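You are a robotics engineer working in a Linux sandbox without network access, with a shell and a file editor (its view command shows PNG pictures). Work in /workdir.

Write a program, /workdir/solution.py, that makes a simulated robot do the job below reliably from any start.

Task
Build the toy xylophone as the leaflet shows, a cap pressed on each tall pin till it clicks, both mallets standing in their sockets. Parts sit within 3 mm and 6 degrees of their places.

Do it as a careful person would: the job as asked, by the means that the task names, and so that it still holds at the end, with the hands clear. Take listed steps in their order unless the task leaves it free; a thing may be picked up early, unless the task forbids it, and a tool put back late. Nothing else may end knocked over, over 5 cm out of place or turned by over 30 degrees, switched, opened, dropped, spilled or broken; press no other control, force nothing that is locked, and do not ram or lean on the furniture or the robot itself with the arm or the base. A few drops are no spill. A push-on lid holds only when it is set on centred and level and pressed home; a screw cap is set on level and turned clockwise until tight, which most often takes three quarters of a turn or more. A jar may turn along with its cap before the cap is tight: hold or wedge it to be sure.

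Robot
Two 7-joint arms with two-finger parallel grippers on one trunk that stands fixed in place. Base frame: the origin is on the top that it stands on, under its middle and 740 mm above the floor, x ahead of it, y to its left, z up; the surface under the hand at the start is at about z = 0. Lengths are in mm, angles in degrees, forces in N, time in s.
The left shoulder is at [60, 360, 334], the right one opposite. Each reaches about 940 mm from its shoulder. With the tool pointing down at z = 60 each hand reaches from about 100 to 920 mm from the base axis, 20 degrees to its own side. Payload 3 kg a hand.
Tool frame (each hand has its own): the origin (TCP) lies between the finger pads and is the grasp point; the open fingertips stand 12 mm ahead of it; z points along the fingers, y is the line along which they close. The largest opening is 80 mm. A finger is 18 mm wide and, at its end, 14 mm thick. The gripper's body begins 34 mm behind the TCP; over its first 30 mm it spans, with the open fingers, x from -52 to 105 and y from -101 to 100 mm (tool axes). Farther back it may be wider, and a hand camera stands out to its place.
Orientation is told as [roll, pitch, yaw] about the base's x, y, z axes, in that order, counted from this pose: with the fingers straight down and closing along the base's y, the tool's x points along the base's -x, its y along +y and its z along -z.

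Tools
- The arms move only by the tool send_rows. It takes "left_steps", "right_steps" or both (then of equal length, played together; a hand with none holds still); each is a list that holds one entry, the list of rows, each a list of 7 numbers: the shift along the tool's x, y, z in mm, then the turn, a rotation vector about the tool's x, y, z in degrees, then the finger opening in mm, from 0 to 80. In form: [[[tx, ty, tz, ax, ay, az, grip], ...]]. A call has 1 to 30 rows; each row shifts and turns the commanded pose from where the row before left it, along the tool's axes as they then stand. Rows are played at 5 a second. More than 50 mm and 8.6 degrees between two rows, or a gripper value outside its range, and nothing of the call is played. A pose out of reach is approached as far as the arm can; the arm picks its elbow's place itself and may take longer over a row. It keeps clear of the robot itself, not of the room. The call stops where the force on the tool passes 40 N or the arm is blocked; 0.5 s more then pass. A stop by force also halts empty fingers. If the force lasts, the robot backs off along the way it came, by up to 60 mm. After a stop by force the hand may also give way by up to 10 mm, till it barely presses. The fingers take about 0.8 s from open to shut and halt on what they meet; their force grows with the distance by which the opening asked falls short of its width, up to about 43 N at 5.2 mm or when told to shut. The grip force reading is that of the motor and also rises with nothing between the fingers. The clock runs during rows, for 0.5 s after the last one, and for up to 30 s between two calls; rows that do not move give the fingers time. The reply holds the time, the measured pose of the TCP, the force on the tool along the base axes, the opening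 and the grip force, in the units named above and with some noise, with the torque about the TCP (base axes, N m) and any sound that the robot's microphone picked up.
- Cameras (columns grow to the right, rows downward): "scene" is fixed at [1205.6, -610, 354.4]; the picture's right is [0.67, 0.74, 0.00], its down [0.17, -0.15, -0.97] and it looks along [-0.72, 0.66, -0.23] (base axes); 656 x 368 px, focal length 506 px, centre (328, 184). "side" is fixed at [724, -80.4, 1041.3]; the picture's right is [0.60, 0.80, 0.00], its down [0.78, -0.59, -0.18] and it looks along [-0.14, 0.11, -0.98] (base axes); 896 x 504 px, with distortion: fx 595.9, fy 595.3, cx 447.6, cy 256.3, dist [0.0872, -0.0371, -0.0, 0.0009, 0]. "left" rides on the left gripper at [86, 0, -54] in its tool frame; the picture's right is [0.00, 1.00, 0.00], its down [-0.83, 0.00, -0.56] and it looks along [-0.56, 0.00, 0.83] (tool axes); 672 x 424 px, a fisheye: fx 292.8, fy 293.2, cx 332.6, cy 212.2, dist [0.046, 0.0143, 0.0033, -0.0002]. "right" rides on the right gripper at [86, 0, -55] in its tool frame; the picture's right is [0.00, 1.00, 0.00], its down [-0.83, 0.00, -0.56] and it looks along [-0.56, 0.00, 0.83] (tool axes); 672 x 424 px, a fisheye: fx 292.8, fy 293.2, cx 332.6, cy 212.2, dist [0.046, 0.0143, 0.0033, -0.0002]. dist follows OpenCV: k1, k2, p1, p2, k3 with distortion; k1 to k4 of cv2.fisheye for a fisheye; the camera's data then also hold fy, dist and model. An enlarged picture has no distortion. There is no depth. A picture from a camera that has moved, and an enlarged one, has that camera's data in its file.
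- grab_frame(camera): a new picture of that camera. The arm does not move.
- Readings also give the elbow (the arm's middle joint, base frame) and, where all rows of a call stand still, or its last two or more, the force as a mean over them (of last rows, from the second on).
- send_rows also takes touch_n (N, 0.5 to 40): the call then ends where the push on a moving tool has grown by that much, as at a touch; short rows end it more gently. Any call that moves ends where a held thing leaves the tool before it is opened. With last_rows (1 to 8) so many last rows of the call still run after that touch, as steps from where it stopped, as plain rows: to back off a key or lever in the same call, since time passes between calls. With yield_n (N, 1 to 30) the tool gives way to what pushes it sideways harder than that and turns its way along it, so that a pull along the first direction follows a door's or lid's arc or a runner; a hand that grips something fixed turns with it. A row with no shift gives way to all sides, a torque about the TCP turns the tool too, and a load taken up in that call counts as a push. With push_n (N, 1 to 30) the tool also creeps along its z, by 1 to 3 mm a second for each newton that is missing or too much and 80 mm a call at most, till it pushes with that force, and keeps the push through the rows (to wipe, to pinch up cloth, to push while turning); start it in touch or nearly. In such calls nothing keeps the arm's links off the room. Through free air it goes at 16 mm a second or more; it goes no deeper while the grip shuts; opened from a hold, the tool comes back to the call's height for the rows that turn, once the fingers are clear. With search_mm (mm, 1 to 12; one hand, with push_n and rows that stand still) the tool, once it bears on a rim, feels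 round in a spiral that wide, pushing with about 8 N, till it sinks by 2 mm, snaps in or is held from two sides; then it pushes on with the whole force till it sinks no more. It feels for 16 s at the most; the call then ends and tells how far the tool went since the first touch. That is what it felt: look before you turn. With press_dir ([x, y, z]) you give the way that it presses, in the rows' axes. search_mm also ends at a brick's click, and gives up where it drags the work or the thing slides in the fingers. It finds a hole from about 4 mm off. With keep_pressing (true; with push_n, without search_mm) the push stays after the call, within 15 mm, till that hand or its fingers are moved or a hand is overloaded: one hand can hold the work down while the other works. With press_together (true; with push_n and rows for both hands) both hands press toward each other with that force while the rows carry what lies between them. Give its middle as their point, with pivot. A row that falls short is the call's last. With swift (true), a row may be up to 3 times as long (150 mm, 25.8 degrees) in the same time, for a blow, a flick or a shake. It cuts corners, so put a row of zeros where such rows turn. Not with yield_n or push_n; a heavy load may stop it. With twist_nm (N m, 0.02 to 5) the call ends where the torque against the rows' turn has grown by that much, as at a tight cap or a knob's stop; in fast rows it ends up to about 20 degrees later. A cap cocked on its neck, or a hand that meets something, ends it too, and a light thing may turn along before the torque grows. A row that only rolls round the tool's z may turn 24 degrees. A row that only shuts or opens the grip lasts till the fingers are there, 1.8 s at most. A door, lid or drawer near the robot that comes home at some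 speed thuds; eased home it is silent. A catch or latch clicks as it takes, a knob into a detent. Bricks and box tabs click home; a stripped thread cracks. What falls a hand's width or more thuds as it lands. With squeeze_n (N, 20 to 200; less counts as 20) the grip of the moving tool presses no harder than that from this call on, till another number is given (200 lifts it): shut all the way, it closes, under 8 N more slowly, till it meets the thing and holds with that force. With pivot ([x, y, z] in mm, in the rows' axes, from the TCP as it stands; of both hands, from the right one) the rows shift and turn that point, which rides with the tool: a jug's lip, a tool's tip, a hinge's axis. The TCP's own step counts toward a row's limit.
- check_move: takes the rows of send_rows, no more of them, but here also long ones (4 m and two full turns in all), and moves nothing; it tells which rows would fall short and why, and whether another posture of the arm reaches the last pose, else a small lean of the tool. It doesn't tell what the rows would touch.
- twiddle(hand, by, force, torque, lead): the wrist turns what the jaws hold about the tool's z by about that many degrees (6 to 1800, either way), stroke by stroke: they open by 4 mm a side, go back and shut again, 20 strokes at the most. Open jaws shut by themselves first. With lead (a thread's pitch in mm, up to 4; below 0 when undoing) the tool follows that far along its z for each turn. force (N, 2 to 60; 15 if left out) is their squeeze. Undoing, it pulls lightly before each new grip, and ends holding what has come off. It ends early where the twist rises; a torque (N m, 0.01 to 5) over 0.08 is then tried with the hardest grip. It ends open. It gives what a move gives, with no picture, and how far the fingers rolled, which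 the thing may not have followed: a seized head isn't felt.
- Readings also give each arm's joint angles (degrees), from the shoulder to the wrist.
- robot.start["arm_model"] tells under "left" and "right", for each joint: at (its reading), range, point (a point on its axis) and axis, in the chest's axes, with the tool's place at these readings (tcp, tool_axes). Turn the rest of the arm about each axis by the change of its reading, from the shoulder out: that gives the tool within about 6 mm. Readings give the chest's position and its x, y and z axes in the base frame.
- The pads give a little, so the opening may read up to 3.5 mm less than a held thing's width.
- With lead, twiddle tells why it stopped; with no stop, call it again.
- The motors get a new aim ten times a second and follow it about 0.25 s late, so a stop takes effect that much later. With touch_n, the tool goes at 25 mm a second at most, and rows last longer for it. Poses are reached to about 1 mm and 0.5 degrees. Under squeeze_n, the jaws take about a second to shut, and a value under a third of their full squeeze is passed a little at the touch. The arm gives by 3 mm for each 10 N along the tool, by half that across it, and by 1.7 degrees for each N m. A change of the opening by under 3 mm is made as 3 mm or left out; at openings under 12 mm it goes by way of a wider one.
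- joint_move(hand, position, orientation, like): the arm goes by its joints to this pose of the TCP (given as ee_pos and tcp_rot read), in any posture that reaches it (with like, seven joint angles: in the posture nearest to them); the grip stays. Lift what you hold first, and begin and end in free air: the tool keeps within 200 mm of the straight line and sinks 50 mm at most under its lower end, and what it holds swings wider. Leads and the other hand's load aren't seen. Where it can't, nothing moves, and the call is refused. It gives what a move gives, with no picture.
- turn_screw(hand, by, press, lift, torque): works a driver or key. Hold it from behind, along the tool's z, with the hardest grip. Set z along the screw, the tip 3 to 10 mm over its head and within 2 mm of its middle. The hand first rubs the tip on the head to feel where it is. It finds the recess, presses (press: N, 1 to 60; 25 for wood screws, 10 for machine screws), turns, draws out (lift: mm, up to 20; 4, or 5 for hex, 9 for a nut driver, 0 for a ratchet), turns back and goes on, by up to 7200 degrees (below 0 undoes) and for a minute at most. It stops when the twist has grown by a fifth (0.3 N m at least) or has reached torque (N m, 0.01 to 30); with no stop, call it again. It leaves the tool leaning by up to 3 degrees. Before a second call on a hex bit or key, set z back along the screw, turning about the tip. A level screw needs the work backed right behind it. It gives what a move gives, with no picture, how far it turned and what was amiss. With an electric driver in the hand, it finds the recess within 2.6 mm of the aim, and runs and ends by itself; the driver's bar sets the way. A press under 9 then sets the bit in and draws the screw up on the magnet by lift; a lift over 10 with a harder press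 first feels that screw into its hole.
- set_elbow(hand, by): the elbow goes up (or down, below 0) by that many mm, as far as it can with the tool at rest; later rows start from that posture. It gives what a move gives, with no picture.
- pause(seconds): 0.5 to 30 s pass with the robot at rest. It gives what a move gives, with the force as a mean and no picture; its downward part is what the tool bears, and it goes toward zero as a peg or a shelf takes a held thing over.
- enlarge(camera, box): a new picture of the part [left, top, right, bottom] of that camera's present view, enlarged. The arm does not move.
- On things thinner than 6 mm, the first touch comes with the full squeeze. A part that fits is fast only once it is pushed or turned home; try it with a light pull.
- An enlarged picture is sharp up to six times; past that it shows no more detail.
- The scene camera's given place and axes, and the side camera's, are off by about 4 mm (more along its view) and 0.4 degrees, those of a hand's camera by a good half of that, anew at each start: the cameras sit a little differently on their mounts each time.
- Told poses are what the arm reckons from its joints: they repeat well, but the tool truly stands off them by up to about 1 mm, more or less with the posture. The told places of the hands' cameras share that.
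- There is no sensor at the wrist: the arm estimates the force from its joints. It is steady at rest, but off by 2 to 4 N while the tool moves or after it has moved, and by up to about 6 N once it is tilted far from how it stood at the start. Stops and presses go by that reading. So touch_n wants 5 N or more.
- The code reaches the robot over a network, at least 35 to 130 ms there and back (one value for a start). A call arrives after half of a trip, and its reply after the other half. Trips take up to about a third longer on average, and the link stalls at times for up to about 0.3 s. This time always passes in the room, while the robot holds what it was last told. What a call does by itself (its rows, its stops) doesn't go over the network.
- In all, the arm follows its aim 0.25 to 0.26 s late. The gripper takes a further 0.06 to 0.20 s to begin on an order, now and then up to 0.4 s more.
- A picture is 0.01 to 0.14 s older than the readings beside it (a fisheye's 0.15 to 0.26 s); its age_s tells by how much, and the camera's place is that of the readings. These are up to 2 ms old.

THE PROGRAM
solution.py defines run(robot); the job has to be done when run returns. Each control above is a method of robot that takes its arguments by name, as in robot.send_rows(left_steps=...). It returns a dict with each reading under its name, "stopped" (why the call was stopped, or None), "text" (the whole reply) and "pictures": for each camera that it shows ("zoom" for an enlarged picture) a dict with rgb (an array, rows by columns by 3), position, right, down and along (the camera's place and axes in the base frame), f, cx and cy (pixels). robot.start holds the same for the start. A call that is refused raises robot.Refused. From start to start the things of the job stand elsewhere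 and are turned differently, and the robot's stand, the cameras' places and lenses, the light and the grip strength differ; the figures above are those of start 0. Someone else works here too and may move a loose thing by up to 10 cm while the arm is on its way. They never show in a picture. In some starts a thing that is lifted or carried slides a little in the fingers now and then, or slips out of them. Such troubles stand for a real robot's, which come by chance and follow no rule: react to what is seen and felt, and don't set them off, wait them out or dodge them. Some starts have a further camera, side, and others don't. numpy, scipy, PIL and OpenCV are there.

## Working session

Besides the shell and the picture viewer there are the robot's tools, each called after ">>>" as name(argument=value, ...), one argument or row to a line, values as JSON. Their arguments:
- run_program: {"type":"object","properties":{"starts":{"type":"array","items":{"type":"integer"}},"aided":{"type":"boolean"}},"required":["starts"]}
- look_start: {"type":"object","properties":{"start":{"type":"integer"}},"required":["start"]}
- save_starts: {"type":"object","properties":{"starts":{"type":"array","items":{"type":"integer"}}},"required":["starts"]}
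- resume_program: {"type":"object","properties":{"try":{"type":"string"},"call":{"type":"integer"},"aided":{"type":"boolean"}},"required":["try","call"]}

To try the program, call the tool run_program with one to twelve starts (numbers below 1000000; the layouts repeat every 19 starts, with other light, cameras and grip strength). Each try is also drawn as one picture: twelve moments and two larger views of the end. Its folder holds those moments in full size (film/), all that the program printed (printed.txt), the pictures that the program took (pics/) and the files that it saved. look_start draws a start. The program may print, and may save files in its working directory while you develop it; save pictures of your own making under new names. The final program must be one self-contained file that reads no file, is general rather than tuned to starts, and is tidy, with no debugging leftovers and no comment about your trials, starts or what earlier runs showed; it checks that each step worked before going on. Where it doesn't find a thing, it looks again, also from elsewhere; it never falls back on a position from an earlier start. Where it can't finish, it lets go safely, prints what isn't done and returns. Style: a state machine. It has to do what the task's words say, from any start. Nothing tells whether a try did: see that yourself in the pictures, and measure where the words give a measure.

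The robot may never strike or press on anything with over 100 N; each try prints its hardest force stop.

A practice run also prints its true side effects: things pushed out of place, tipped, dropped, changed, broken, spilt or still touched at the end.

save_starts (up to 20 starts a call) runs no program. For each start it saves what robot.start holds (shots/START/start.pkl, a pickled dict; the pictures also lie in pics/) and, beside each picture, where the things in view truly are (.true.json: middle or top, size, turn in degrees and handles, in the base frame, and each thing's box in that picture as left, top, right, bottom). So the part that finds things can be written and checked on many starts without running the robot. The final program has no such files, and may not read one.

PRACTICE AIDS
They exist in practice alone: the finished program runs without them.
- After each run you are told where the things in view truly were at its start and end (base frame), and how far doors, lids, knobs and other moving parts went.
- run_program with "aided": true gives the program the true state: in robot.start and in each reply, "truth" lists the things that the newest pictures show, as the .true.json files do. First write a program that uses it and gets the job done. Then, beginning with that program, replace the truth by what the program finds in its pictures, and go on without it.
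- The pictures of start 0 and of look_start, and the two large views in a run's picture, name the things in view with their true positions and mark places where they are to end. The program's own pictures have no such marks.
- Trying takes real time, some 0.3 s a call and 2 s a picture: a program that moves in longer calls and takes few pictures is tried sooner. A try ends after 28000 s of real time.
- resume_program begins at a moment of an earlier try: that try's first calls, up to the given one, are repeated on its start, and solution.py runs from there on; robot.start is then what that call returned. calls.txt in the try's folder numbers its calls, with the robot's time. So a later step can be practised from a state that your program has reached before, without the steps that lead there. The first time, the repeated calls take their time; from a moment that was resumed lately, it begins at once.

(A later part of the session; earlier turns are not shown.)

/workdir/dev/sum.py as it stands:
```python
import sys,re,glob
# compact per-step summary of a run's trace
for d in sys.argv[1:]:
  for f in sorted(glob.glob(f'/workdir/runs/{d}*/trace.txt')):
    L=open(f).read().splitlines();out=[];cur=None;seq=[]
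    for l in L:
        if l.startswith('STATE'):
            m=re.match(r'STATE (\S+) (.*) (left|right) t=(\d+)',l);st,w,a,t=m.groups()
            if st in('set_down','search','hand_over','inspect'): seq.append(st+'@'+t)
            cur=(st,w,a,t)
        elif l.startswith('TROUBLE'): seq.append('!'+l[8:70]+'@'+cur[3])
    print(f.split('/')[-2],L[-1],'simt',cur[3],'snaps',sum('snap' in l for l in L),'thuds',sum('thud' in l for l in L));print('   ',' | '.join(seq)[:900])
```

>>> run_program(
  starts=[59,61,63,69,64,65,73,75,79,58,62,66],
)

```text
start 59: the program ran to its end; ended at 1027 s after 833 calls; force stops 0; side effects: none; picture: runs/031_start59/film.png
truly, at the start (base frame, mm): xylophone frame middle [533.0, -206.0, 26.0], turned 87.0 degrees; red xylophone bar middle [450.0, 140.0, 5.0], turned -90.0 degrees; orange xylophone bar middle [450.0, 100.0, 5.0], turned -90.0 degrees; yellow xylophone bar middle [460.0, 60.0, 5.0], turned -90.0 degrees; green xylophone bar middle [466.0, 17.0, 5.0], turned -85.0 degrees; teal xylophone bar middle [655.0, 237.0, 5.0], turned -90.0 degrees; blue xylophone bar middle [598.0, 194.0, 5.0], turned -87.0 degrees; purple xylophone bar middle [597.0, 145.0, 5.0], turned -88.0 degrees; pink xylophone bar middle [585.0, 100.0, 5.0], turned -90.0 degrees; xylophone mallet middle [451.0, 180.0, 10.0], turned -90.0 degrees; xylophone mallet middle [444.0, 242.0, 10.0], turned -94.0 degrees; pin cap middle [677.0, 11.0, 8.0], turned 15.0 degrees; pin cap middle [677.0, -49.0, 8.0], turned 105.0 degrees; pin cap middle [589.0, -13.0, 8.0], turned -25.0 degrees; pin cap middle [604.0, 33.0, 8.0], turned 2.0 degrees; pin cap middle [672.0, 61.0, 8.0], turned -100.0 degrees
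truly, at the end (base frame, mm): xylophone frame middle [533.0, -206.0, 26.0], turned 87.0 degrees; red xylophone bar middle [525.0, -335.0, 35.0], turned -93.0 degrees; orange xylophone bar middle [527.0, -299.0, 35.0], turned -93.0 degrees; yellow xylophone bar middle [530.0, -261.0, 35.0], turned -94.0 degrees; green xylophone bar middle [532.0, -225.0, 35.0], turned -93.0 degrees; teal xylophone bar middle [533.0, -188.0, 35.0], turned -94.0 degrees; blue xylophone bar middle [536.0, -151.0, 35.0], turned -93.0 degrees; purple xylophone bar middle [538.0, -113.0, 35.0], turned 87.0 degrees; pink xylophone bar middle [541.0, -77.0, 35.0], turned -94.0 degrees; xylophone mallet middle [466.0, -117.0, 86.0], turned 27.0 degrees; xylophone mallet middle [469.0, -72.0, 86.0], turned 132.0 degrees; pin cap middle [500.0, -186.0, 49.0], turned 17.0 degrees; pin cap middle [488.0, -296.0, 49.0], turned 97.0 degrees; pin cap middle [484.0, -333.0, 49.0], turned -57.0 degrees; pin cap middle [496.0, -222.0, 49.0], turned -16.0 degrees; pin cap middle [508.0, -112.0, 49.0], turned -116.0 degrees
Trouble: the pink bar stands on a pin

start 61: the program ran to its end; ended at 892 s after 739 calls; force stops 0; side effects: none; picture: runs/031_start61/film.png
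truly, at the start (base frame, mm): xylophone frame middle [514.0, -225.0, 26.0], turned -58.0 degrees; red xylophone bar middle [450.0, 140.0, 5.0], turned -90.0 degrees; orange xylophone bar middle [450.0, 100.0, 5.0], turned -90.0 degrees; yellow xylophone bar middle [460.0, 60.0, 5.0], turned -90.0 degrees; green xylophone bar middle [460.0, 20.0, 5.0], turned -90.0 degrees; teal xylophone bar middle [633.0, 233.0, 5.0], turned -103.0 degrees; blue xylophone bar middle [605.0, 180.0, 5.0], turned -90.0 degrees; purple xylophone bar middle [605.0, 140.0, 5.0], turned -90.0 degrees; pink xylophone bar middle [585.0, 100.0, 5.0], turned -90.0 degrees; xylophone mallet middle [451.0, 180.0, 10.0], turned -90.0 degrees; xylophone mallet middle [438.0, 242.0, 10.0], turned -74.0 degrees; pin cap middle [556.0, -16.0, 8.0], turned 120.0 degrees; pin cap middle [676.0, -13.0, 8.0], turned 82.0 degrees; pin cap middle [607.0, -10.0, 8.0], turned 6.0 degrees; pin cap middle [589.0, 40.0, 8.0], turned -87.0 degrees; pin cap middle [662.0, 101.0, 8.0], turned -93.0 degrees
truly, at the end (base frame, mm): xylophone frame middle [511.0, -225.0, 26.0], turned -58.0 degrees; red xylophone bar middle [443.0, -115.0, 35.0], turned 122.0 degrees; orange xylophone bar middle [463.0, -147.0, 35.0], turned -58.0 degrees; yellow xylophone bar middle [482.0, -178.0, 35.0], turned -58.0 degrees; green xylophone bar middle [502.0, -209.0, 35.0], turned -58.0 degrees; teal xylophone bar middle [521.0, -241.0, 35.0], turned 122.0 degrees; blue xylophone bar middle [540.0, -273.0, 35.0], turned -59.0 degrees; purple xylophone bar middle [560.0, -304.0, 35.0], turned -58.0 degrees; pink xylophone bar middle [579.0, -335.0, 35.0], turned -58.0 degrees; xylophone mallet middle [641.0, -298.0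, 86.0], turned -14.0 degrees; xylophone mallet middle [617.0, -259.0, 86.0], turned 2.0 degrees; pin cap middle [478.0, -94.0, 49.0], turned 129.0 degrees; pin cap middle [550.0, -223.0, 49.0], turned 83.0 degrees; pin cap middle [496.0, -126.0, 49.0], turned -7.0 degrees; pin cap middle [532.0, -191.0, 49.0], turned -96.0 degrees; pin cap middle [586.0, -288.0, 49.0], turned -127.0 degrees

start 63: the program ran to its end; ended at 1641 s after 1281 calls; force stops 0; side effects: none; picture: runs/031_start63/film.png
truly, at the start (base frame, mm): xylophone frame middle [553.0, -129.0, 26.0], turned -59.0 degrees; red xylophone bar middle [450.0, 240.0, 5.0], turned -90.0 degrees; orange xylophone bar middle [450.0, 200.0, 5.0], turned -90.0 degrees; yellow xylophone bar middle [460.0, 160.0, 5.0], turned -90.0 degrees; green xylophone bar middle [460.0, 120.0, 5.0], turned -90.0 degrees; teal xylophone bar middle [603.0, 322.0, 5.0], turned -93.0 degrees; blue xylophone bar middle [602.0, 278.0, 5.0], turned -90.0 degrees; purple xylophone bar middle [605.0, 240.0, 5.0], turned -90.0 degrees; pink xylophone bar middle [585.0, 200.0, 5.0], turned -90.0 degrees; xylophone mallet middle [451.0, 280.0, 10.0], turned -90.0 degrees; xylophone mallet middle [437.0, 342.0, 10.0], turned -81.0 degrees; pin cap middle [637.0, 117.0, 8.0], turned -76.0 degrees; pin cap middle [673.0, 119.0, 8.0], turned -36.0 degrees; pin cap middle [560.0, 78.0, 8.0], turned -158.0 degrees; pin cap middle [625.0, 154.0, 8.0], turned 100.0 degrees; pin cap middle [653.0, 74.0, 8.0], turned 146.0 degrees
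truly, at the end (base frame, mm): xylophone frame middle [550.0, -125.0, 26.0], turned -60.0 degrees; red xylophone bar middle [485.0, -13.0, 35.0], turned -60.0 degrees; orange xylophone bar middle [504.0, -45.0, 35.0], turned -60.0 degrees; yellow xylophone bar middle [523.0, -77.0, 35.0], turned -60.0 degrees; green xylophone bar middle [542.0, -109.0, 35.0], turned -60.0 degrees; teal xylophone bar middle [559.0, -141.0, 35.0], turned 121.0 degrees; blue xylophone bar middle [578.0, -172.0, 35.0], turned 120.0 degrees; purple xylophone bar middle [597.0, -204.0, 35.0], turned 121.0 degrees; pink xylophone bar middle [616.0, -237.0, 35.0], turned -59.0 degrees; xylophone mallet middle [655.0, -162.0, 86.0], turned 15.0 degrees; xylophone mallet middle [678.0, -200.0, 86.0], turned -14.0 degrees; pin cap middle [589.0, -124.0, 49.0], turned -75.0 degrees; pin cap middle [606.0, -156.0, 49.0], turned -127.0 degrees; pin cap middle [537.0, -25.0, 49.0], turned -151.0 degrees; pin cap middle [554.0, -58.0, 49.0], turned 66.0 degrees; pin cap middle [572.0, -91.0, 49.0], turned 145.0 degrees
Trouble: the left camera's views of the frame do not agree
Trouble: the left camera's views of the frame do not agree
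Trouble: the left camera's views of the frame do not agree
Trouble: the left camera's views of the frame do not agree
Trouble: the left camera's views of the frame do not agree
Trouble: the red bar does not lie between the fingers as it should
Trouble: the orange bar does not lie between the fingers as it should
Trouble: the yellow bar does not lie between the fingers as it should
Trouble: the green bar does not lie between the fingers as it should
Trouble: the blue bar does not lie between the fingers as it should
Trouble: the purple bar does not lie between the fingers as it should
Trouble: the cap is not where it was

start 69: the program ran to its end; ended at 855 s after 570 calls; force stops 0; side effects: none; picture: runs/031_start69/film.png
truly, at the start (base frame, mm): xylophone frame middle [537.0, -140.0, 26.0], turned 40.0 degrees; red xylophone bar middle [450.0, 240.0, 5.0], turned -90.0 degrees; orange xylophone bar middle [450.0, 200.0, 5.0], turned -90.0 degrees; yellow xylophone bar middle [460.0, 160.0, 5.0], turned -90.0 degrees; green xylophone bar middle [434.0, 116.0, 5.0], turned -89.0 degrees; teal xylophone bar middle [610.0, 343.0, 5.0], turned -79.0 degrees; blue xylophone bar middle [632.0, 286.0, 5.0], turned -84.0 degrees; purple xylophone bar middle [605.0, 240.0, 5.0], turned -90.0 degrees; pink xylophone bar middle [597.0, 197.0, 5.0], turned -89.0 degrees; xylophone mallet middle [451.0, 280.0, 10.0], turned -90.0 degrees; xylophone mallet middle [417.0, 348.0, 10.0], turned -72.0 degrees; pin cap middle [660.0, 54.0, 8.0], turned 137.0 degrees; pin cap middle [571.0, 121.0, 8.0], turned 104.0 degrees; pin cap middle [583.0, 59.0, 8.0], turned 5.0 degrees; pin cap middle [675.0, 134.0, 8.0], turned 148.0 degrees; pin cap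 middle [601.0, 155.0, 8.0], turned -80.0 degrees
truly, at the end (base frame, mm): xylophone frame middle [537.0, -140.0, 26.0], turned 40.0 degrees; red xylophone bar middle [450.0, 240.0, 5.0], turned -90.0 degrees; orange xylophone bar middle [450.0, 200.0, 5.0], turned -90.0 degrees; yellow xylophone bar middle [460.0, 160.0, 5.0], turned -90.0 degrees; green xylophone bar middle [434.0, 116.0, 5.0], turned -89.0 degrees; teal xylophone bar middle [610.0, 343.0, 5.0], turned -79.0 degrees; blue xylophone bar middle [632.0, 286.0, 5.0], turned -84.0 degrees; purple xylophone bar middle [605.0, 240.0, 5.0], turned -90.0 degrees; pink xylophone bar middle [597.0, 197.0, 5.0], turned -89.0 degrees; xylophone mallet middle [451.0, 280.0, 10.0], turned -90.0 degrees; xylophone mallet middle [417.0, 348.0, 10.0], turned -72.0 degrees; pin cap middle [660.0, 54.0, 8.0], turned 137.0 degrees; pin cap middle [571.0, 121.0, 8.0], turned 104.0 degrees; pin cap middle [583.0, 59.0, 8.0], turned 5.0 degrees; pin cap middle [675.0, 134.0, 8.0], turned 148.0 degrees; pin cap middle [601.0, 155.0, 8.0], turned -80.0 degrees
Trouble: the left camera's views of the frame do not agree
Trouble: the left camera's views of the frame do not agree
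Trouble: the left camera's views of the frame do not agree
Trouble: the left camera's views of the frame do not agree
Trouble: the left camera's views of the frame do not agree
Trouble: the left camera's views of the frame do not agree
Trouble: the left camera's views of the frame do not agree
Trouble: the left camera's views of the frame do not agree
Trouble: the left camera's views of the frame do not agree
Trouble: the left camera's views of the frame do not agree
Trouble: the left camera's views of the frame do not agree
Trouble: the left camera's views of the frame do not agree
Trouble: the left camera's views of the frame do not agree
Not done: the red bar on its pins
Not done: the orange bar on its pins
Not done: the yellow bar on its pins
Not done: the green bar on its pins
Not done: the teal bar on its pins
Not done: the blue bar on its pins
Not done: the purple bar on its pins
Not done: the pink bar on its pins
Not done: a cap on the red bar's tall pin
Not done: a cap on the orange bar's tall pin
Not done: a cap on the yellow bar's tall pin
Not done: a cap on the green bar's tall pin
Not done: a cap on the teal bar's tall pin
Not done: a cap on the blue bar's tall pin
Not done: a cap on the purple bar's tall pin
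Not done: a cap on the pink bar's tall pin
Not done: a mallet in socket 1
Not done: a mallet in socket 2

start 64: the program ran to its end; ended at 977 s after 856 calls; force stops 0; side effects: none; picture: runs/031_start64/film.png
truly, at the start (base frame, mm): xylophone frame middle [457.0, -69.0, 26.0], turned 134.0 degrees; red xylophone bar middle [148.0, 134.0, 5.0], turned -45.0 degrees; orange xylophone bar middle [177.0, 106.0, 5.0], turned -45.0 degrees; yellow xylophone bar middle [212.0, 85.0, 5.0], turned -45.0 degrees; green xylophone bar middle [247.0, 34.0, 5.0], turned -32.0 degrees; teal xylophone bar middle [206.0, 333.0, 5.0], turned -41.0 degrees; blue xylophone bar middle [262.0, 312.0, 5.0], turned -50.0 degrees; purple xylophone bar middle [258.0, 244.0, 5.0], turned -45.0 degrees; pink xylophone bar middle [272.0, 202.0, 5.0], turned -45.0 degrees; xylophone mallet middle [121.0, 163.0, 10.0], turned -45.0 degrees; xylophone mallet middle [68.0, 196.0, 10.0], turned -49.0 degrees; pin cap middle [390.0, 218.0, 8.0], turned 108.0 degrees; pin cap middle [370.0, 129.0, 8.0], turned 167.0 degrees; pin cap middle [335.0, 152.0, 8.0], turned -59.0 degrees; pin cap middle [347.0, 195.0, 8.0], turned -180.0 degrees; pin cap middle [419.0, 144.0, 8.0], turned 146.0 degrees
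truly, at the end (base frame, mm): xylophone frame middle [456.0, -69.0, 26.0], turned 134.0 degrees; red xylophone bar middle [546.0, -162.0, 35.0], turned -46.0 degrees; orange xylophone bar middle [520.0, -135.0, 35.0], turned -45.0 degrees; yellow xylophone bar middle [495.0, -108.0, 35.0], turned -45.0 degrees; green xylophone bar middle [469.0, -83.0, 35.0], turned -46.0 degrees; teal xylophone bar middle [442.0, -56.0, 35.0], turned -46.0 degrees; blue xylophone bar middle [417.0, -29.0, 35.0], turned -46.0 degrees; purple xylophone bar middle [390.0, -3.0, 35.0], turned -46.0 degrees; pink xylophone bar middle [366.0, 24.0, 35.0], turned -45.0 degrees; xylophone mallet middle [345.0, -58.0, 86.0], turned 134.0 degrees; xylophone mallet middle [313.0, -26.0, 86.0], turned 89.0 degrees; pin cap middle [394.0, -51.0, 49.0], turned 96.0 degrees; pin cap middle [516.0, -191.0, 49.0], turned 127.0 degrees; pin cap middle [443.0, -107.0, 49.0], turned -89.0 degrees; pin cap middle [419.0, -79.0, 49.0], turned 157.0 degrees; pin cap middle [492.0, -162.0, 49.0], turned 112.0 degrees

start 65: the program ran to its end; ended at 923 s after 770 calls; force stops 0; side effects: none; picture: runs/031_start65/film.png
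truly, at the start (base frame, mm): xylophone frame middle [499.0, -52.0, 26.0], turned 138.0 degrees; red xylophone bar middle [149.0, 134.0, 5.0], turned -45.0 degrees; orange xylophone bar middle [177.0, 106.0, 5.0], turned -45.0 degrees; yellow xylophone bar middle [214.0, 88.0, 5.0], turned -46.0 degrees; green xylophone bar middle [233.0, 37.0, 5.0], turned -41.0 degrees; teal xylophone bar middle [313.0, 313.0, 5.0], turned 48.0 degrees; blue xylophone bar middle [230.0, 272.0, 5.0], turned -45.0 degrees; purple xylophone bar middle [258.0, 244.0, 5.0], turned -45.0 degrees; pink xylophone bar middle [292.0, 208.0, 5.0], turned -46.0 degrees; xylophone mallet middle [121.0, 163.0, 10.0], turned -45.0 degrees; xylophone mallet middle [69.0, 189.0, 10.0], turned -44.0 degrees; pin cap middle [409.0, 126.0, 8.0], turned 29.0 degrees; pin cap middle [410.0, 188.0, 8.0], turned 137.0 degrees; pin cap middle [339.0, 110.0, 8.0], turned 84.0 degrees; pin cap middle [444.0, 160.0, 8.0], turned -159.0 degrees; pin cap middle [378.0, 210.0, 8.0], turned 145.0 degrees
truly, at the end (base frame, mm): xylophone frame middle [499.0, -52.0, 26.0], turned 138.0 degrees; red xylophone bar middle [595.0, -138.0, 35.0], turned -43.0 degrees; orange xylophone bar middle [568.0, -114.0, 35.0], turned -42.0 degrees; yellow xylophone bar middle [540.0, -89.0, 35.0], turned -42.0 degrees; green xylophone bar middle [513.0, -64.0, 35.0], turned -43.0 degrees; teal xylophone bar middle [485.0, -38.0, 35.0], turned -42.0 degrees; blue xylophone bar middle [457.0, -15.0, 35.0], turned -42.0 degrees; purple xylophone bar middle [430.0, 11.0, 35.0], turned -42.0 degrees; pink xylophone bar middle [402.0, 35.0, 35.0], turned -43.0 degrees; xylophone mallet middle [387.0, -48.0, 86.0], turned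 139.0 degrees; xylophone mallet middle [354.0, -18.0, 86.0], turned 123.0 degrees; pin cap middle [567.0, -169.0, 49.0], turned 10.0 degrees; pin cap middle [462.0, -64.0, 49.0], turned 95.0 degrees; pin cap middle [515.0, -116.0, 49.0], turned 57.0 degrees; pin cap middle [541.0, -143.0, 49.0], turned -171.0 degrees; pin cap middle [410.0, -12.0, 49.0], turned 116.0 degrees
Trouble: the green bar stands on a pin

start 73: the program ran to its end; ended at 1066 s after 858 calls; force stops 0; side effects: none; picture: runs/031_start73/film.png
truly, at the start (base frame, mm): xylophone frame middle [476.0, -55.0, 26.0], turned 133.0 degrees; red xylophone bar middle [149.0, 134.0, 5.0], turned -45.0 degrees; orange xylophone bar middle [177.0, 106.0, 5.0], turned -45.0 degrees; yellow xylophone bar middle [212.0, 85.0, 5.0], turned -45.0 degrees; green xylophone bar middle [249.0, 53.0, 5.0], turned -44.0 degrees; teal xylophone bar middle [216.0, 326.0, 5.0], turned -41.0 degrees; blue xylophone bar middle [230.0, 272.0, 5.0], turned -45.0 degrees; purple xylophone bar middle [258.0, 244.0, 5.0], turned -45.0 degrees; pink xylophone bar middle [272.0, 201.0, 5.0], turned -45.0 degrees; xylophone mallet middle [121.0, 163.0, 10.0], turned -45.0 degrees; xylophone mallet middle [52.0, 157.0, 10.0], turned -48.0 degrees; pin cap middle [325.0, 166.0, 8.0], turned 131.0 degrees; pin cap middle [354.0, 127.0, 8.0], turned -67.0 degrees; pin cap middle [341.0, 261.0, 8.0], turned 116.0 degrees; pin cap middle [370.0, 178.0, 8.0], turned -9.0 degrees; pin cap middle [411.0, 195.0, 8.0], turned 87.0 degrees
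truly, at the end (base frame, mm): xylophone frame middle [475.0, -55.0, 26.0], turned 132.0 degrees; red xylophone bar middle [562.0, -150.0, 35.0], turned -47.0 degrees; orange xylophone bar middle [538.0, -123.0, 35.0], turned -48.0 degrees; yellow xylophone bar middle [513.0, -96.0, 35.0], turned -48.0 degrees; green xylophone bar middle [487.0, -69.0, 35.0], turned -48.0 degrees; teal xylophone bar middle [462.0, -41.0, 35.0], turned -48.0 degrees; blue xylophone bar middle [438.0, -14.0, 35.0], turned -47.0 degrees; purple xylophone bar middle [412.0, 13.0, 35.0], turned -48.0 degrees; pink xylophone bar middle [388.0, 41.0, 35.0], turned -48.0 degrees; xylophone mallet middle [334.0, -7.0, 86.0], turned 132.0 degrees; xylophone mallet middle [364.0, -41.0, 86.0], turned 132.0 degrees; pin cap middle [437.0, -64.0, 49.0], turned 111.0 degrees; pin cap middle [532.0, -178.0, 49.0], turned -90.0 degrees; pin cap middle [390.0, -7.0, 49.0], turned 109.0 degrees; pin cap middle [485.0, -121.0, 49.0], turned -71.0 degrees; pin cap middle [508.0, -149.0, 49.0], turned 51.0 degrees
Trouble: the teal bar is no longer in the right hand
Trouble: stopped in row 1 (right hand): the arm was blocked (upper arm on something outside); the commanded pose is now the measured one

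start 75: the program ran to its end; ended at 1909 s after 1181 calls; force stops 0; side effects: xylo orange on the floor; picture: runs/031_start75/film.png
truly, at the start (base frame, mm): xylophone frame middle [512.0, -41.0, 26.0], turned -174.0 degrees; red xylophone bar middle [149.0, 134.0, 5.0], turned -45.0 degrees; orange xylophone bar middle [177.0, 106.0, 5.0], turned -45.0 degrees; yellow xylophone bar middle [212.0, 85.0, 5.0], turned -45.0 degrees; green xylophone bar middle [240.0, 57.0, 5.0], turned -45.0 degrees; teal xylophone bar middle [224.0, 348.0, 5.0], turned -44.0 degrees; blue xylophone bar middle [234.0, 287.0, 5.0], turned -47.0 degrees; purple xylophone bar middle [258.0, 244.0, 5.0], turned -45.0 degrees; pink xylophone bar middle [272.0, 201.0, 5.0], turned -45.0 degrees; xylophone mallet middle [121.0, 163.0, 10.0], turned -45.0 degrees; xylophone mallet middle [106.0, 238.0, 10.0], turned -38.0 degrees; pin cap middle [352.0, 147.0, 8.0], turned 105.0 degrees; pin cap middle [417.0, 186.0, 8.0], turned -114.0 degrees; pin cap middle [386.0, 106.0, 8.0], turned 150.0 degrees; pin cap middle [330.0, 252.0, 8.0], turned -57.0 degrees; pin cap middle [301.0, 153.0, 8.0], turned -178.0 degrees
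truly, at the end (base frame, mm): xylophone frame middle [512.0, -41.0, 26.0], turned -174.0 degrees; red xylophone bar middle [641.0, -26.0, 35.0], turned 6.0 degrees; orange xylophone bar middle [517.0, 1039.0, -735.0], turned 167.0 degrees; yellow xylophone bar middle [212.0, 85.0, 5.0], turned -45.0 degrees; green xylophone bar middle [240.0, 57.0, 5.0], turned -45.0 degrees; teal xylophone bar middle [224.0, 348.0, 5.0], turned -44.0 degrees; blue xylophone bar middle [234.0, 287.0, 5.0], turned -47.0 degrees; purple xylophone bar middle [258.0, 244.0, 5.0], turned -45.0 degrees; pink xylophone bar middle [272.0, 201.0, 5.0], turned -45.0 degrees; xylophone mallet middle [121.0, 163.0, 10.0], turned -45.0 degrees; xylophone mallet middle [106.0, 238.0, 10.0], turned -38.0 degrees; pin cap middle [352.0, 147.0, 8.0], turned 105.0 degrees; pin cap middle [417.0, 186.0, 8.0], turned -114.0 degrees; pin cap middle [386.0, 106.0, 8.0], turned 150.0 degrees; pin cap middle [330.0, 252.0, 8.0], turned -57.0 degrees; pin cap middle [301.0, 153.0, 8.0], turned -178.0 degrees
Trouble: the left camera's views of the frame do not agree
Trouble: the orange bar did not stay in its place
Trouble: no orange bar is to be made out where one seemed to be
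Trouble: the orange bar is not where it was
Trouble: no orange bar is to be made out where one seemed to be
Trouble: the orange bar is not where it was
Trouble: no orange bar is to be made out where one seemed to be
Trouble: no orange bar is to be made out where one seemed to be
Trouble: no orange bar is to be made out where one seemed to be
Trouble: no orange bar is to be made out where one seemed to be
Trouble: no orange bar is to be made out where one seemed to be
Trouble: no orange bar is to be made out where one seemed to be
Trouble: the orange bar is not where it was
Trouble: the orange bar is not where it was
Not done: the orange bar on its pins
Not done: the yellow bar on its pins
Not done: the green bar on its pins
Not done: the teal bar on its pins
Not done: the blue bar on its pins
Not done: the purple bar on its pins
Not done: the pink bar on its pins
Not done: a cap on the red bar's tall pin
Not done: a cap on the orange bar's tall pin
Not done: a cap on the yellow bar's tall pin
Not done: a cap on the green bar's tall pin
Not done: a cap on the teal bar's tall pin
Not done: a cap on the blue bar's tall pin
Not done: a cap on the purple bar's tall pin
Not done: a cap on the pink bar's tall pin
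Not done: a mallet in socket 1
Not done: a mallet in socket 2

start 79: the program ran to its end; ended at 905 s after 786 calls; force stops 0; side effects: none; picture: runs/031_start79/film.png
truly, at the start (base frame, mm): xylophone frame middle [466.0, -35.0, 26.0], turned -4.0 degrees; red xylophone bar middle [149.0, 134.0, 5.0], turned -45.0 degrees; orange xylophone bar middle [177.0, 106.0, 5.0], turned -45.0 degrees; yellow xylophone bar middle [212.0, 85.0, 5.0], turned -45.0 degrees; green xylophone bar middle [240.0, 57.0, 5.0], turned -45.0 degrees; teal xylophone bar middle [185.0, 318.0, 5.0], turned -53.0 degrees; blue xylophone bar middle [238.0, 295.0, 5.0], turned -44.0 degrees; purple xylophone bar middle [258.0, 244.0, 5.0], turned -45.0 degrees; pink xylophone bar middle [272.0, 201.0, 5.0], turned -45.0 degrees; xylophone mallet middle [121.0, 163.0, 10.0], turned -45.0 degrees; xylophone mallet middle [56.0, 180.0, 10.0], turned -57.0 degrees; pin cap middle [352.0, 242.0, 8.0], turned -49.0 degrees; pin cap middle [329.0, 120.0, 8.0], turned 141.0 degrees; pin cap middle [384.0, 214.0, 8.0], turned -38.0 degrees; pin cap middle [288.0, 145.0, 8.0], turned 125.0 degrees; pin cap middle [355.0, 169.0, 8.0], turned -61.0 degrees
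truly, at the end (base frame, mm): xylophone frame middle [465.0, -35.0, 26.0], turned -4.0 degrees; red xylophone bar middle [337.0, -25.0, 35.0], turned -4.0 degrees; orange xylophone bar middle [373.0, -28.0, 35.0], turned -4.0 degrees; yellow xylophone bar middle [410.0, -31.0, 35.0], turned -4.0 degrees; green xylophone bar middle [447.0, -33.0, 35.0], turned -4.0 degrees; teal xylophone bar middle [483.0, -36.0, 35.0], turned 176.0 degrees; blue xylophone bar middle [521.0, -38.0, 35.0], turned -5.0 degrees; purple xylophone bar middle [558.0, -41.0, 35.0], turned -3.0 degrees; pink xylophone bar middle [595.0, -45.0, 35.0], turned -4.0 degrees; xylophone mallet middle [555.0, 31.0, 86.0], turned 144.0 degrees; xylophone mallet middle [600.0, 28.0, 86.0], turned 146.0 degrees; pin cap middle [560.0, -12.0, 49.0], turned -81.0 degrees; pin cap middle [339.0, 16.0, 49.0], turned 138.0 degrees; pin cap middle [450.0, 2.0, 49.0], turned -57.0 degrees; pin cap middle [376.0, 11.0, 49.0], turned 105.0 degrees; pin cap middle [413.0, 6.0, 49.0], turned -66.0 degrees

start 58: the program ran to its end; ended at 972 s after 818 calls; force stops 0; side effects: none; picture: runs/031_start58/film.png
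truly, at the start (base frame, mm): xylophone frame middle [528.0, -210.0, 26.0], turned 98.0 degrees; red xylophone bar middle [450.0, 140.0, 5.0], turned -90.0 degrees; orange xylophone bar middle [450.0, 100.0, 5.0], turned -90.0 degrees; yellow xylophone bar middle [460.0, 60.0, 5.0], turned -90.0 degrees; green xylophone bar middle [460.0, 20.0, 5.0], turned -90.0 degrees; teal xylophone bar middle [648.0, 242.0, 5.0], turned -100.0 degrees; blue xylophone bar middle [605.0, 180.0, 5.0], turned -90.0 degrees; purple xylophone bar middle [605.0, 140.0, 5.0], turned -90.0 degrees; pink xylophone bar middle [585.0, 100.0, 5.0], turned -90.0 degrees; xylophone mallet middle [451.0, 180.0, 10.0], turned -90.0 degrees; xylophone mallet middle [447.0, 245.0, 10.0], turned -89.0 degrees; pin cap middle [668.0, -49.0, 8.0], turned 139.0 degrees; pin cap middle [676.0, 4.0, 8.0], turned 116.0 degrees; pin cap middle [586.0, 27.0, 8.0], turned -52.0 degrees; pin cap middle [565.0, -18.0, 8.0], turned 61.0 degrees; pin cap middle [640.0, 22.0, 8.0], turned -71.0 degrees
truly, at the end (base frame, mm): xylophone frame middle [528.0, -211.0, 26.0], turned 98.0 degrees; red xylophone bar middle [546.0, -339.0, 35.0], turned -82.0 degrees; orange xylophone bar middle [540.0, -303.0, 35.0], turned -82.0 degrees; yellow xylophone bar middle [536.0, -266.0, 35.0], turned -82.0 degrees; green xylophone bar middle [530.0, -230.0, 35.0], turned -83.0 degrees; teal xylophone bar middle [525.0, -193.0, 35.0], turned -82.0 degrees; blue xylophone bar middle [521.0, -157.0, 35.0], turned -82.0 degrees; purple xylophone bar middle [516.0, -119.0, 35.0], turned -82.0 degrees; pink xylophone bar middle [511.0, -83.0, 35.0], turned -83.0 degrees; xylophone mallet middle [445.0, -137.0, 86.0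], turned 23.0 degrees; xylophone mallet middle [440.0, -92.0, 86.0], turned 53.0 degrees; pin cap middle [502.0, -308.0, 49.0], turned 148.0 degrees; pin cap middle [492.0, -198.0, 49.0], turned 108.0 degrees; pin cap middle [499.0, -271.0, 49.0], turned -74.0 degrees; pin cap middle [505.0, -345.0, 49.0], turned 32.0 degrees; pin cap middle [495.0, -234.0, 49.0], turned -95.0 degrees
Trouble: the pink bar stands on a pin
Trouble: the pink bar stands on a pin

start 62: the program ran to its end; ended at 874 s after 783 calls; force stops 0; side effects: none; picture: runs/031_start62/film.png
truly, at the start (base frame, mm): xylophone frame middle [540.0, -90.0, 26.0], turned 90.0 degrees; red xylophone bar middle [450.0, 240.0, 5.0], turned -90.0 degrees; orange xylophone bar middle [450.0, 200.0, 5.0], turned -90.0 degrees; yellow xylophone bar middle [460.0, 160.0, 5.0], turned -90.0 degrees; green xylophone bar middle [469.0, 119.0, 5.0], turned -91.0 degrees; teal xylophone bar middle [615.0, 329.0, 5.0], turned -82.0 degrees; blue xylophone bar middle [605.0, 280.0, 5.0], turned -90.0 degrees; purple xylophone bar middle [605.0, 240.0, 5.0], turned -90.0 degrees; pink xylophone bar middle [585.0, 200.0, 5.0], turned -90.0 degrees; xylophone mallet middle [451.0, 280.0, 10.0], turned -90.0 degrees; xylophone mallet middle [461.0, 341.0, 10.0], turned -85.0 degrees; pin cap middle [665.0, 168.0, 8.0], turned -89.0 degrees; pin cap middle [617.0, 120.0, 8.0], turned 166.0 degrees; pin cap middle [572.0, 118.0, 8.0], turned -65.0 degrees; pin cap middle [664.0, 54.0, 8.0], turned -26.0 degrees; pin cap middle [670.0, 203.0, 8.0], turned -84.0 degrees
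truly, at the end (base frame, mm): xylophone frame middle [540.0, -90.0, 26.0], turned 90.0 degrees; red xylophone bar middle [541.0, -219.0, 35.0], turned -90.0 degrees; orange xylophone bar middle [541.0, -183.0, 35.0], turned -90.0 degrees; yellow xylophone bar middle [541.0, -145.0, 35.0], turned -91.0 degrees; green xylophone bar middle [541.0, -109.0, 35.0], turned -90.0 degrees; teal xylophone bar middle [540.0, -71.0, 35.0], turned -91.0 degrees; blue xylophone bar middle [540.0, -34.0, 35.0], turned -90.0 degrees; purple xylophone bar middle [541.0, 3.0, 35.0], turned -91.0 degrees; pink xylophone bar middle [541.0, 40.0, 35.0], turned -91.0 degrees; xylophone mallet middle [469.0, -5.0, 86.0], turned 44.0 degrees; xylophone mallet middle [469.0, 40.0, 86.0], turned 44.0 degrees; pin cap middle [509.0, -34.0, 49.0], turned -118.0 degrees; pin cap middle [505.0, -108.0, 49.0], turned 111.0 degrees; pin cap middle [507.0, -71.0, 49.0], turned -83.0 degrees; pin cap middle [499.0, -219.0, 49.0], turned -54.0 degrees; pin cap middle [511.0, 3.0, 49.0], turned -105.0 degrees

start 66: the program ran to its end; ended at 978 s after 766 calls; force stops 0; side effects: none; picture: runs/031_start66/film.png
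truly, at the start (base frame, mm): xylophone frame middle [542.0, -145.0, 26.0], turned -21.0 degrees; red xylophone bar middle [450.0, 240.0, 5.0], turned -90.0 degrees; orange xylophone bar middle [450.0, 200.0, 5.0], turned -90.0 degrees; yellow xylophone bar middle [464.0, 47.0, 5.0], turned -87.0 degrees; green xylophone bar middle [439.0, 137.0, 5.0], turned -100.0 degrees; teal xylophone bar middle [643.0, 336.0, 5.0], turned -95.0 degrees; blue xylophone bar middle [627.0, 284.0, 5.0], turned -95.0 degrees; purple xylophone bar middle [605.0, 240.0, 5.0], turned -90.0 degrees; pink xylophone bar middle [585.0, 200.0, 5.0], turned -90.0 degrees; xylophone mallet middle [451.0, 280.0, 10.0], turned -90.0 degrees; xylophone mallet middle [477.0, 337.0, 10.0], turned -78.0 degrees; pin cap middle [650.0, 159.0, 8.0], turned -80.0 degrees; pin cap middle [590.0, 140.0, 8.0], turned -90.0 degrees; pin cap middle [585.0, 59.0, 8.0], turned -87.0 degrees; pin cap middle [678.0, 199.0, 8.0], turned -101.0 degrees; pin cap middle [615.0, 95.0, 8.0], turned 75.0 degrees
truly, at the end (base frame, mm): xylophone frame middle [542.0, -145.0, 26.0], turned -21.0 degrees; red xylophone bar middle [421.0, -98.0, 35.0], turned 159.0 degrees; orange xylophone bar middle [456.0, -111.0, 35.0], turned 158.0 degrees; yellow xylophone bar middle [490.0, -125.0, 35.0], turned -21.0 degrees; green xylophone bar middle [525.0, -138.0, 35.0], turned 159.0 degrees; teal xylophone bar middle [559.0, -151.0, 35.0], turned 158.0 degrees; blue xylophone bar middle [594.0, -165.0, 35.0], turned 159.0 degrees; purple xylophone bar middle [629.0, -178.0, 35.0], turned 159.0 degrees; pink xylophone bar middle [662.0, -192.0, 35.0], turned -21.0 degrees; xylophone mallet middle [689.0, -125.0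, 86.0], turned 24.0 degrees; xylophone mallet middle [647.0, -109.0, 86.0], turned 24.0 degrees; pin cap middle [673.0, -165.0, 49.0], turned 172.0 degrees; pin cap middle [571.0, -120.0, 49.0], turned -104.0 degrees; pin cap middle [436.0, -59.0, 49.0], turned -103.0 degrees; pin cap middle [605.0, -135.0, 49.0], turned -135.0 degrees; pin cap middle [537.0, -105.0, 49.0], turned 73.0 degrees
```

```bash
cd /workdir; python3 dev/sum.py 031 | cut -c1-400; for s in 63 69 75; do echo == $s; grep -h "fit calibrate.*mount\|    frame " runs/031_start$s/trace.txt | cut -c1-170 | head -14; done
```

```text
031_start58 END real 1963 cpu 132 done 18 troubles 2 simt 965 snaps 8 thuds 0
    !the pink bar stands on a pin@380 | !the pink bar stands on a pin@389 | set_down@791 | hand_over@857 | hand_over@920 | inspect@961
031_start59 END real 2031 cpu 134 done 18 troubles 1 simt 1019 snaps 8 thuds 0
    !the pink bar stands on a pin@386 | set_down@829 | hand_over@914 | hand_over@971 | inspect@1014
031_start61 END real 1879 cpu 152 done 18 troubles 0 simt 886 snaps 8 thuds 0
    set_down@695 | hand_over@783 | hand_over@847 | inspect@883
031_start62 END real 1759 cpu 105 done 18 troubles 0 simt 867 snaps 8 thuds 0
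    hand_over@765 | hand_over@827 | inspect@863
031_start63 END real 2997 cpu 317 done 18 troubles 7 simt 1633 snaps 8 thuds 0
    !the left camera's views of the frame do not agree@24 | !the left camera's views of the frame do not agree@87 | !the left camera's views of the frame do not agree@148 | !the left camera's views of the frame do not agree@210 | !the left camera's views of the frame do not agree@271 | !the red bar does not lie between the fingers as it should@377 | !the orange bar does not lie between the fingers
031_start64 END real 1945 cpu 122 done 18 troubles 0 simt 971 snaps 8 thuds 0
    set_down@226 | hand_over@808 | set_down@878 | hand_over@922 | inspect@966
031_start65 END real 1847 cpu 120 done 18 troubles 1 simt 915 snaps 8 thuds 0
    !the green bar stands on a pin@190 | hand_over@761 | set_down@834 | hand_over@872 | inspect@912
031_start66 END real 1946 cpu 125 done 18 troubles 0 simt 971 snaps 8 thuds 0
    set_down@760 | hand_over@858 | hand_over@924 | inspect@965
031_start69 END real 1472 cpu 149 done 0 troubles 0 simt 845 snaps 0 thuds 0
    !the left camera's views of the frame do not agree@26 | !the left camera's views of the frame do not agree@92 | !the left camera's views of the frame do not agree@156 | !the left camera's views of the frame do not agree@221 | !the left camera's views of the frame do not agree@284 | !the left camera's views of the frame do not agree@347 | !the left camera's views of the frame do not agree@413 |
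031_start73 END real 2088 cpu 167 done 18 troubles 2 simt 1057 snaps 8 thuds 0
    !the teal bar is no longer in the right hand@215 | !stopped in row 1 (right hand): the arm was blocked (upper arm @288 | set_down@314 | hand_over@939 | hand_over@1013 | inspect@1053
031_start75 END real 3024 cpu 439 done 1 troubles 13 simt 1901 snaps 0 thuds 2
    !the left camera's views of the frame do not agree@26 | !the orange bar did not stay in its place@232 | !no orange bar is to be made out where one seemed to be@280 | search@302 | !the orange bar is not where it was@518 | search@520 | !no orange bar is to be made out where one seemed to be@638 | search@664 | !the orange bar is not where it was@724 | search@726 | !no orange bar is to be made out
031_start79 END real 1880 cpu 119 done 18 troubles 0 simt 897 snaps 8 thuds 0
    set_down@230 | hand_over@748 | set_down@818 | hand_over@853 | inspect@893
== 63
    frame [554.0, -131.8, 0.0] y-59.4 t0.0 leaflet [307.5, -82.3, 0.0] y-9.0 t0.0 [('red bar', [452.0, 241.0]), ('orange bar', [453.0, 199.0]), ('yellow bar', [463.0, 158
    fit calibrate [553.3, -129.7, 0.0] y-59.4 t0.0 d [3.39, 1.53, 0.0] [0.0, 0.0, 0.1] n2441 s0.90 f0.94 b0.74 mount [-1.74  0.67 -3.84] [-0.09  0.05  0.05]
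    fit calibrate [552.9, -129.4, 0.0] y-59.3 t0.0 d [-0.46, -0.11, 0.0] [0.0, 0.0, 0.0] n3627 s0.91 f1.00 b0.87 mount [-0.38 -0.28  0.65] [0.02 0.1  0.07]
    fit calibrate [560.6, -140.2, 0.0] y-59.6 t0.0 d [1.52, 0.12, 0.0] [0.0, 0.0, -0.0] n2586 s0.84 f0.90 b0.34 mount [-1.72 -0.56  4.51] [0.02 0.05 0.04]
    fit calibrate [560.7, -140.3, 0.0] y-59.6 t0.0 d [0.12, 0.06, 0.0] [0.0, 0.0, 0.0] n3766 s0.60 f0.95 b0.29 mount [ 0.11 -0.03 -0.17] [ 0.01 -0.01 -0.01]
    frame [554.3, -130.7, 0.0] y-59.5 t0.0 leaflet [306.1, -82.9, 0.0] y-9.2 t0.0 [('orange bar', [453.0, 199.0]), ('yellow bar', [463.0, 158.0]), ('cap', [595.0, -271.0]
    fit calibrate [553.2, -129.3, 0.0] y-59.4 t0.0 d [0.27, -0.0, 0.0] [0.0, 0.0, -0.1] n2423 s0.92 f0.95 b0.72 mount [ 0.38  0.97 -0.41] [ 0.12 -0.08 -0.06]
    fit calibrate [552.8, -129.0, 0.0] y-59.4 t0.0 d [-0.41, -0.17, 0.0] [0.0, 0.0, -0.0] n3618 s0.90 f1.00 b0.83 mount [-0.17 -0.34  0.64] [0.04 0.05 0.03]
    fit calibrate [559.8, -139.9, 0.0] y-59.6 t0.0 d [0.89, -0.09, 0.0] [0.0, 0.0, 0.0] n2591 s0.82 f0.89 b0.35 mount [-2.62 -0.55  4.45] [0.01 0.11 0.09]
    fit calibrate [559.7, -139.7, 0.0] y-59.6 t0.0 d [-0.26, 0.02, 0.0] [0.0, 0.0, -0.0] n3752 s0.59 f0.95 b0.28 mount [-0.12 -0.09  0.05] [0.   0.05 0.04]
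    frame [555.0, -130.8, 0.0] y-59.6 t0.0 leaflet [306.7, -83.3, 0.0] y-9.2 t0.0 [('cap', [595.0, -271.0]), ('cap', [658.0, -255.0]), ('cap', [614.0, -176.0]), ('red bar
    fit calibrate [553.4, -129.4, 0.0] y-59.4 t0.0 d [3.21, 0.47, 0.0] [0.0, 0.0, 0.1] n2427 s0.90 f0.94 b0.71 mount [ 0.14  0.13 -0.62] [-0.11 -0.12 -0.08]
    fit calibrate [553.1, -129.1, 0.0] y-59.4 t0.0 d [-0.41, -0.09, 0.0] [0.0, 0.0, 0.0] n3623 s0.90 f0.99 b0.84 mount [-0.02 -0.53  0.63] [-0.04  0.02  0.01]
    fit calibrate [559.7, -140.4, 0.0] y-59.6 t0.0 d [1.69, -0.04, 0.0] [0.0, 0.0, 0.1] n2589 s0.83 f0.89 b0.34 mount [-2.89 -0.93  4.28] [-0.12  0.09  0.07]
== 69
    frame [538.1, -139.5, 0.0] y40.0 t0.0 leaflet [314.5, -40.8, 0.0] y-1.1 t0.0 [('red bar', [445.0, 239.0]), ('orange bar', [446.0, 199.0]), ('yellow bar', [456.0, 159.
    fit calibrate [537.4, -139.0, 0.0] y40.0 t0.0 d [-0.22, 1.84, 0.0] [0.0, 0.0, 0.1] n2486 s0.93 f0.91 b0.82 mount [ 1.4   1.61 -0.59] [-0.08 -0.08 -0.07]
    fit calibrate [537.1, -139.3, 0.0] y40.0 t0.0 d [-0.43, -0.1, 0.0] [0.0, 0.0, -0.0] n3710 s0.90 f0.99 b0.83 mount [-0.33  0.44  0.56] [0.14 0.04 0.02]
    fit calibrate [523.9, -149.4, 0.0] y40.2 t0.0 d [4.19, 2.42, 0.0] [0.0, 0.0, 0.1] n2505 s0.72 f0.82 b0.37 mount [ 3.21  1.23 -2.48] [ 0.15 -0.01 -0.03]
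    fit calibrate [524.0, -149.5, 0.0] y40.2 t0.0 d [-0.06, -0.19, 0.0] [0.0, 0.0, 0.0] n3630 s0.49 f0.90 b0.20 mount [-0.15  0.44 -0.19] [0.11 0.02 0.01]
    frame [536.7, -139.6, 0.0] y40.0 t0.0 leaflet [312.7, -41.3, 0.0] y-1.0 t0.0 [('red bar', [446.0, 239.0]), ('orange bar', [446.0, 199.0]), ('yellow bar', [456.0, 160.
    fit calibrate [537.7, -139.4, 0.0] y40.1 t0.0 d [0.31, 0.03, 0.0] [0.0, 0.0, 0.1] n2489 s0.92 f0.91 b0.83 mount [ 0.26 -0.04 -0.28] [-0.09 -0.1  -0.05]
    fit calibrate [537.4, -139.6, 0.0] y40.1 t0.0 d [-0.34, 0.03, 0.0] [0.0, 0.0, -0.0] n3703 s0.90 f0.99 b0.85 mount [0.02 0.27 0.55] [ 0.11 -0.01  0.  ]
    fit calibrate [523.9, -149.3, 0.0] y40.2 t0.0 d [4.59, 2.33, 0.0] [0.0, 0.0, 0.1] n2485 s0.76 f0.82 b0.38 mount [ 3.13  0.95 -2.16] [ 0.08 -0.   -0.02]
    fit calibrate [524.1, -149.4, 0.0] y40.2 t0.0 d [0.16, -0.24, 0.0] [0.0, 0.0, 0.0] n3611 s0.49 f0.90 b0.20 mount [-0.1   0.46 -0.09] [ 0.11  0.   -0.  ]
    frame [538.0, -137.9, 0.0] y40.2 t0.0 leaflet [314.4, -39.3, 0.0] y-0.7 t0.0 [('mallet', [386.0, 279.0]), ('red bar', [445.0, 239.0]), ('orange bar', [446.0, 199.0]),
    fit calibrate [537.6, -139.4, 0.0] y40.0 t0.0 d [-0.03, -0.28, 0.0] [0.0, 0.0, 0.0] n2487 s0.94 f0.92 b0.82 mount [-0.86 -0.41 -0.69] [-0.11  0.14  0.09]
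    fit calibrate [537.2, -139.7, 0.0] y40.0 t0.0 d [-0.44, 0.04, 0.0] [0.0, 0.0, -0.0] n3701 s0.92 f0.99 b0.84 mount [-0.09  0.25  0.56] [0.11 0.04 0.02]
    fit calibrate [524.0, -149.2, 0.0] y40.2 t0.0 d [5.82, 2.6, 0.0] [0.0, 0.0, 0.0] n2503 s0.74 f0.82 b0.38 mount [ 3.23  0.89 -2.58] [0.11 0.02 0.  ]
== 75
    frame [508.0, -43.2, 0.0] y-173.5 t0.0 leaflet [328.5, -258.5, 0.0] y39.9 t0.0 [('red bar', [152.0, 134.0]), ('orange bar', [180.0, 107.0]), ('yellow bar', [215.0, 85
    fit calibrate [511.7, -41.2, 0.0] y-173.4 t0.0 d [-3.88, -0.04, 0.0] [0.0, 0.0, 0.1] n2423 s0.93 f0.89 b0.88 mount [-2.58 -0.71 -0.9 ] [ 0.16 -0.17 -0.13]
    fit calibrate [512.1, -41.1, 0.0] y-173.4 t0.0 d [-0.44, -0.04, 0.0] [0.0, 0.0, 0.0] n3601 s0.91 f0.98 b0.85 mount [0.3  0.31 0.57] [ 0.13 -0.06 -0.06]
    fit calibrate [528.6, -38.0, 0.0] y-173.7 t0.0 d [-0.2, 0.86, 0.0] [0.0, 0.0, 0.0] n2444 s0.79 f0.85 b0.43 mount [-1.1   1.76 -0.77] [0.26 0.02 0.01]
    fit calibrate [528.3, -38.2, 0.0] y-173.7 t0.0 d [0.28, 0.16, 0.0] [0.0, 0.0, -0.0] n3636 s0.54 f0.92 b0.20 mount [0.19 0.32 0.37] [ 0.12 -0.06 -0.04]
    frame [512.5, -41.5, 0.0] y-173.3 t0.0 leaflet [334.5, -255.4, 0.0] y39.9 t0.0 [('red bar', [152.0, 135.0]), ('orange bar', [180.0, 107.0]), ('yellow bar', [215.0, 86
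    fit calibrate [511.5, -41.4, 0.0] y-173.3 t0.0 d [0.49, 0.35, 0.0] [0.0, 0.0, -0.0] n2413 s0.93 f0.88 b0.86 mount [-0.09 -0.4  -0.75] [-0.06 -0.01 -0.01]
    fit calibrate [512.0, -41.1, 0.0] y-173.3 t0.0 d [-0.49, -0.2, 0.0] [0.0, 0.0, 0.0] n3601 s0.91 f0.98 b0.86 mount [0.54 0.02 0.67] [ 0.01 -0.09 -0.06]
    fit calibrate [512.0, -40.2, 0.0] y-173.7 t0.0 d [9.8, 1.05, 0.0] [0.0, 0.0, 0.0] n2422 s0.92 f0.93 b0.79 mount [-1.6   2.28 -4.19] [0.14 0.08 0.07]
    fit calibrate [512.0, -40.1, 0.0] y-173.7 t0.0 d [-0.04, -0.09, 0.0] [0.0, 0.0, -0.0] n3628 s0.92 f0.99 b0.87 mount [-0.08 -0.2   0.31] [0.02 0.04 0.03]
    frame [512.0, -40.1, 0.0] y-173.7 t0.0 leaflet [333.4, -257.3, 0.0] y39.5 t0.0 [('red bar', [152.0, 135.0]), ('orange bar', [180.0, 107.0]), ('yellow bar', [215.0, 86
```

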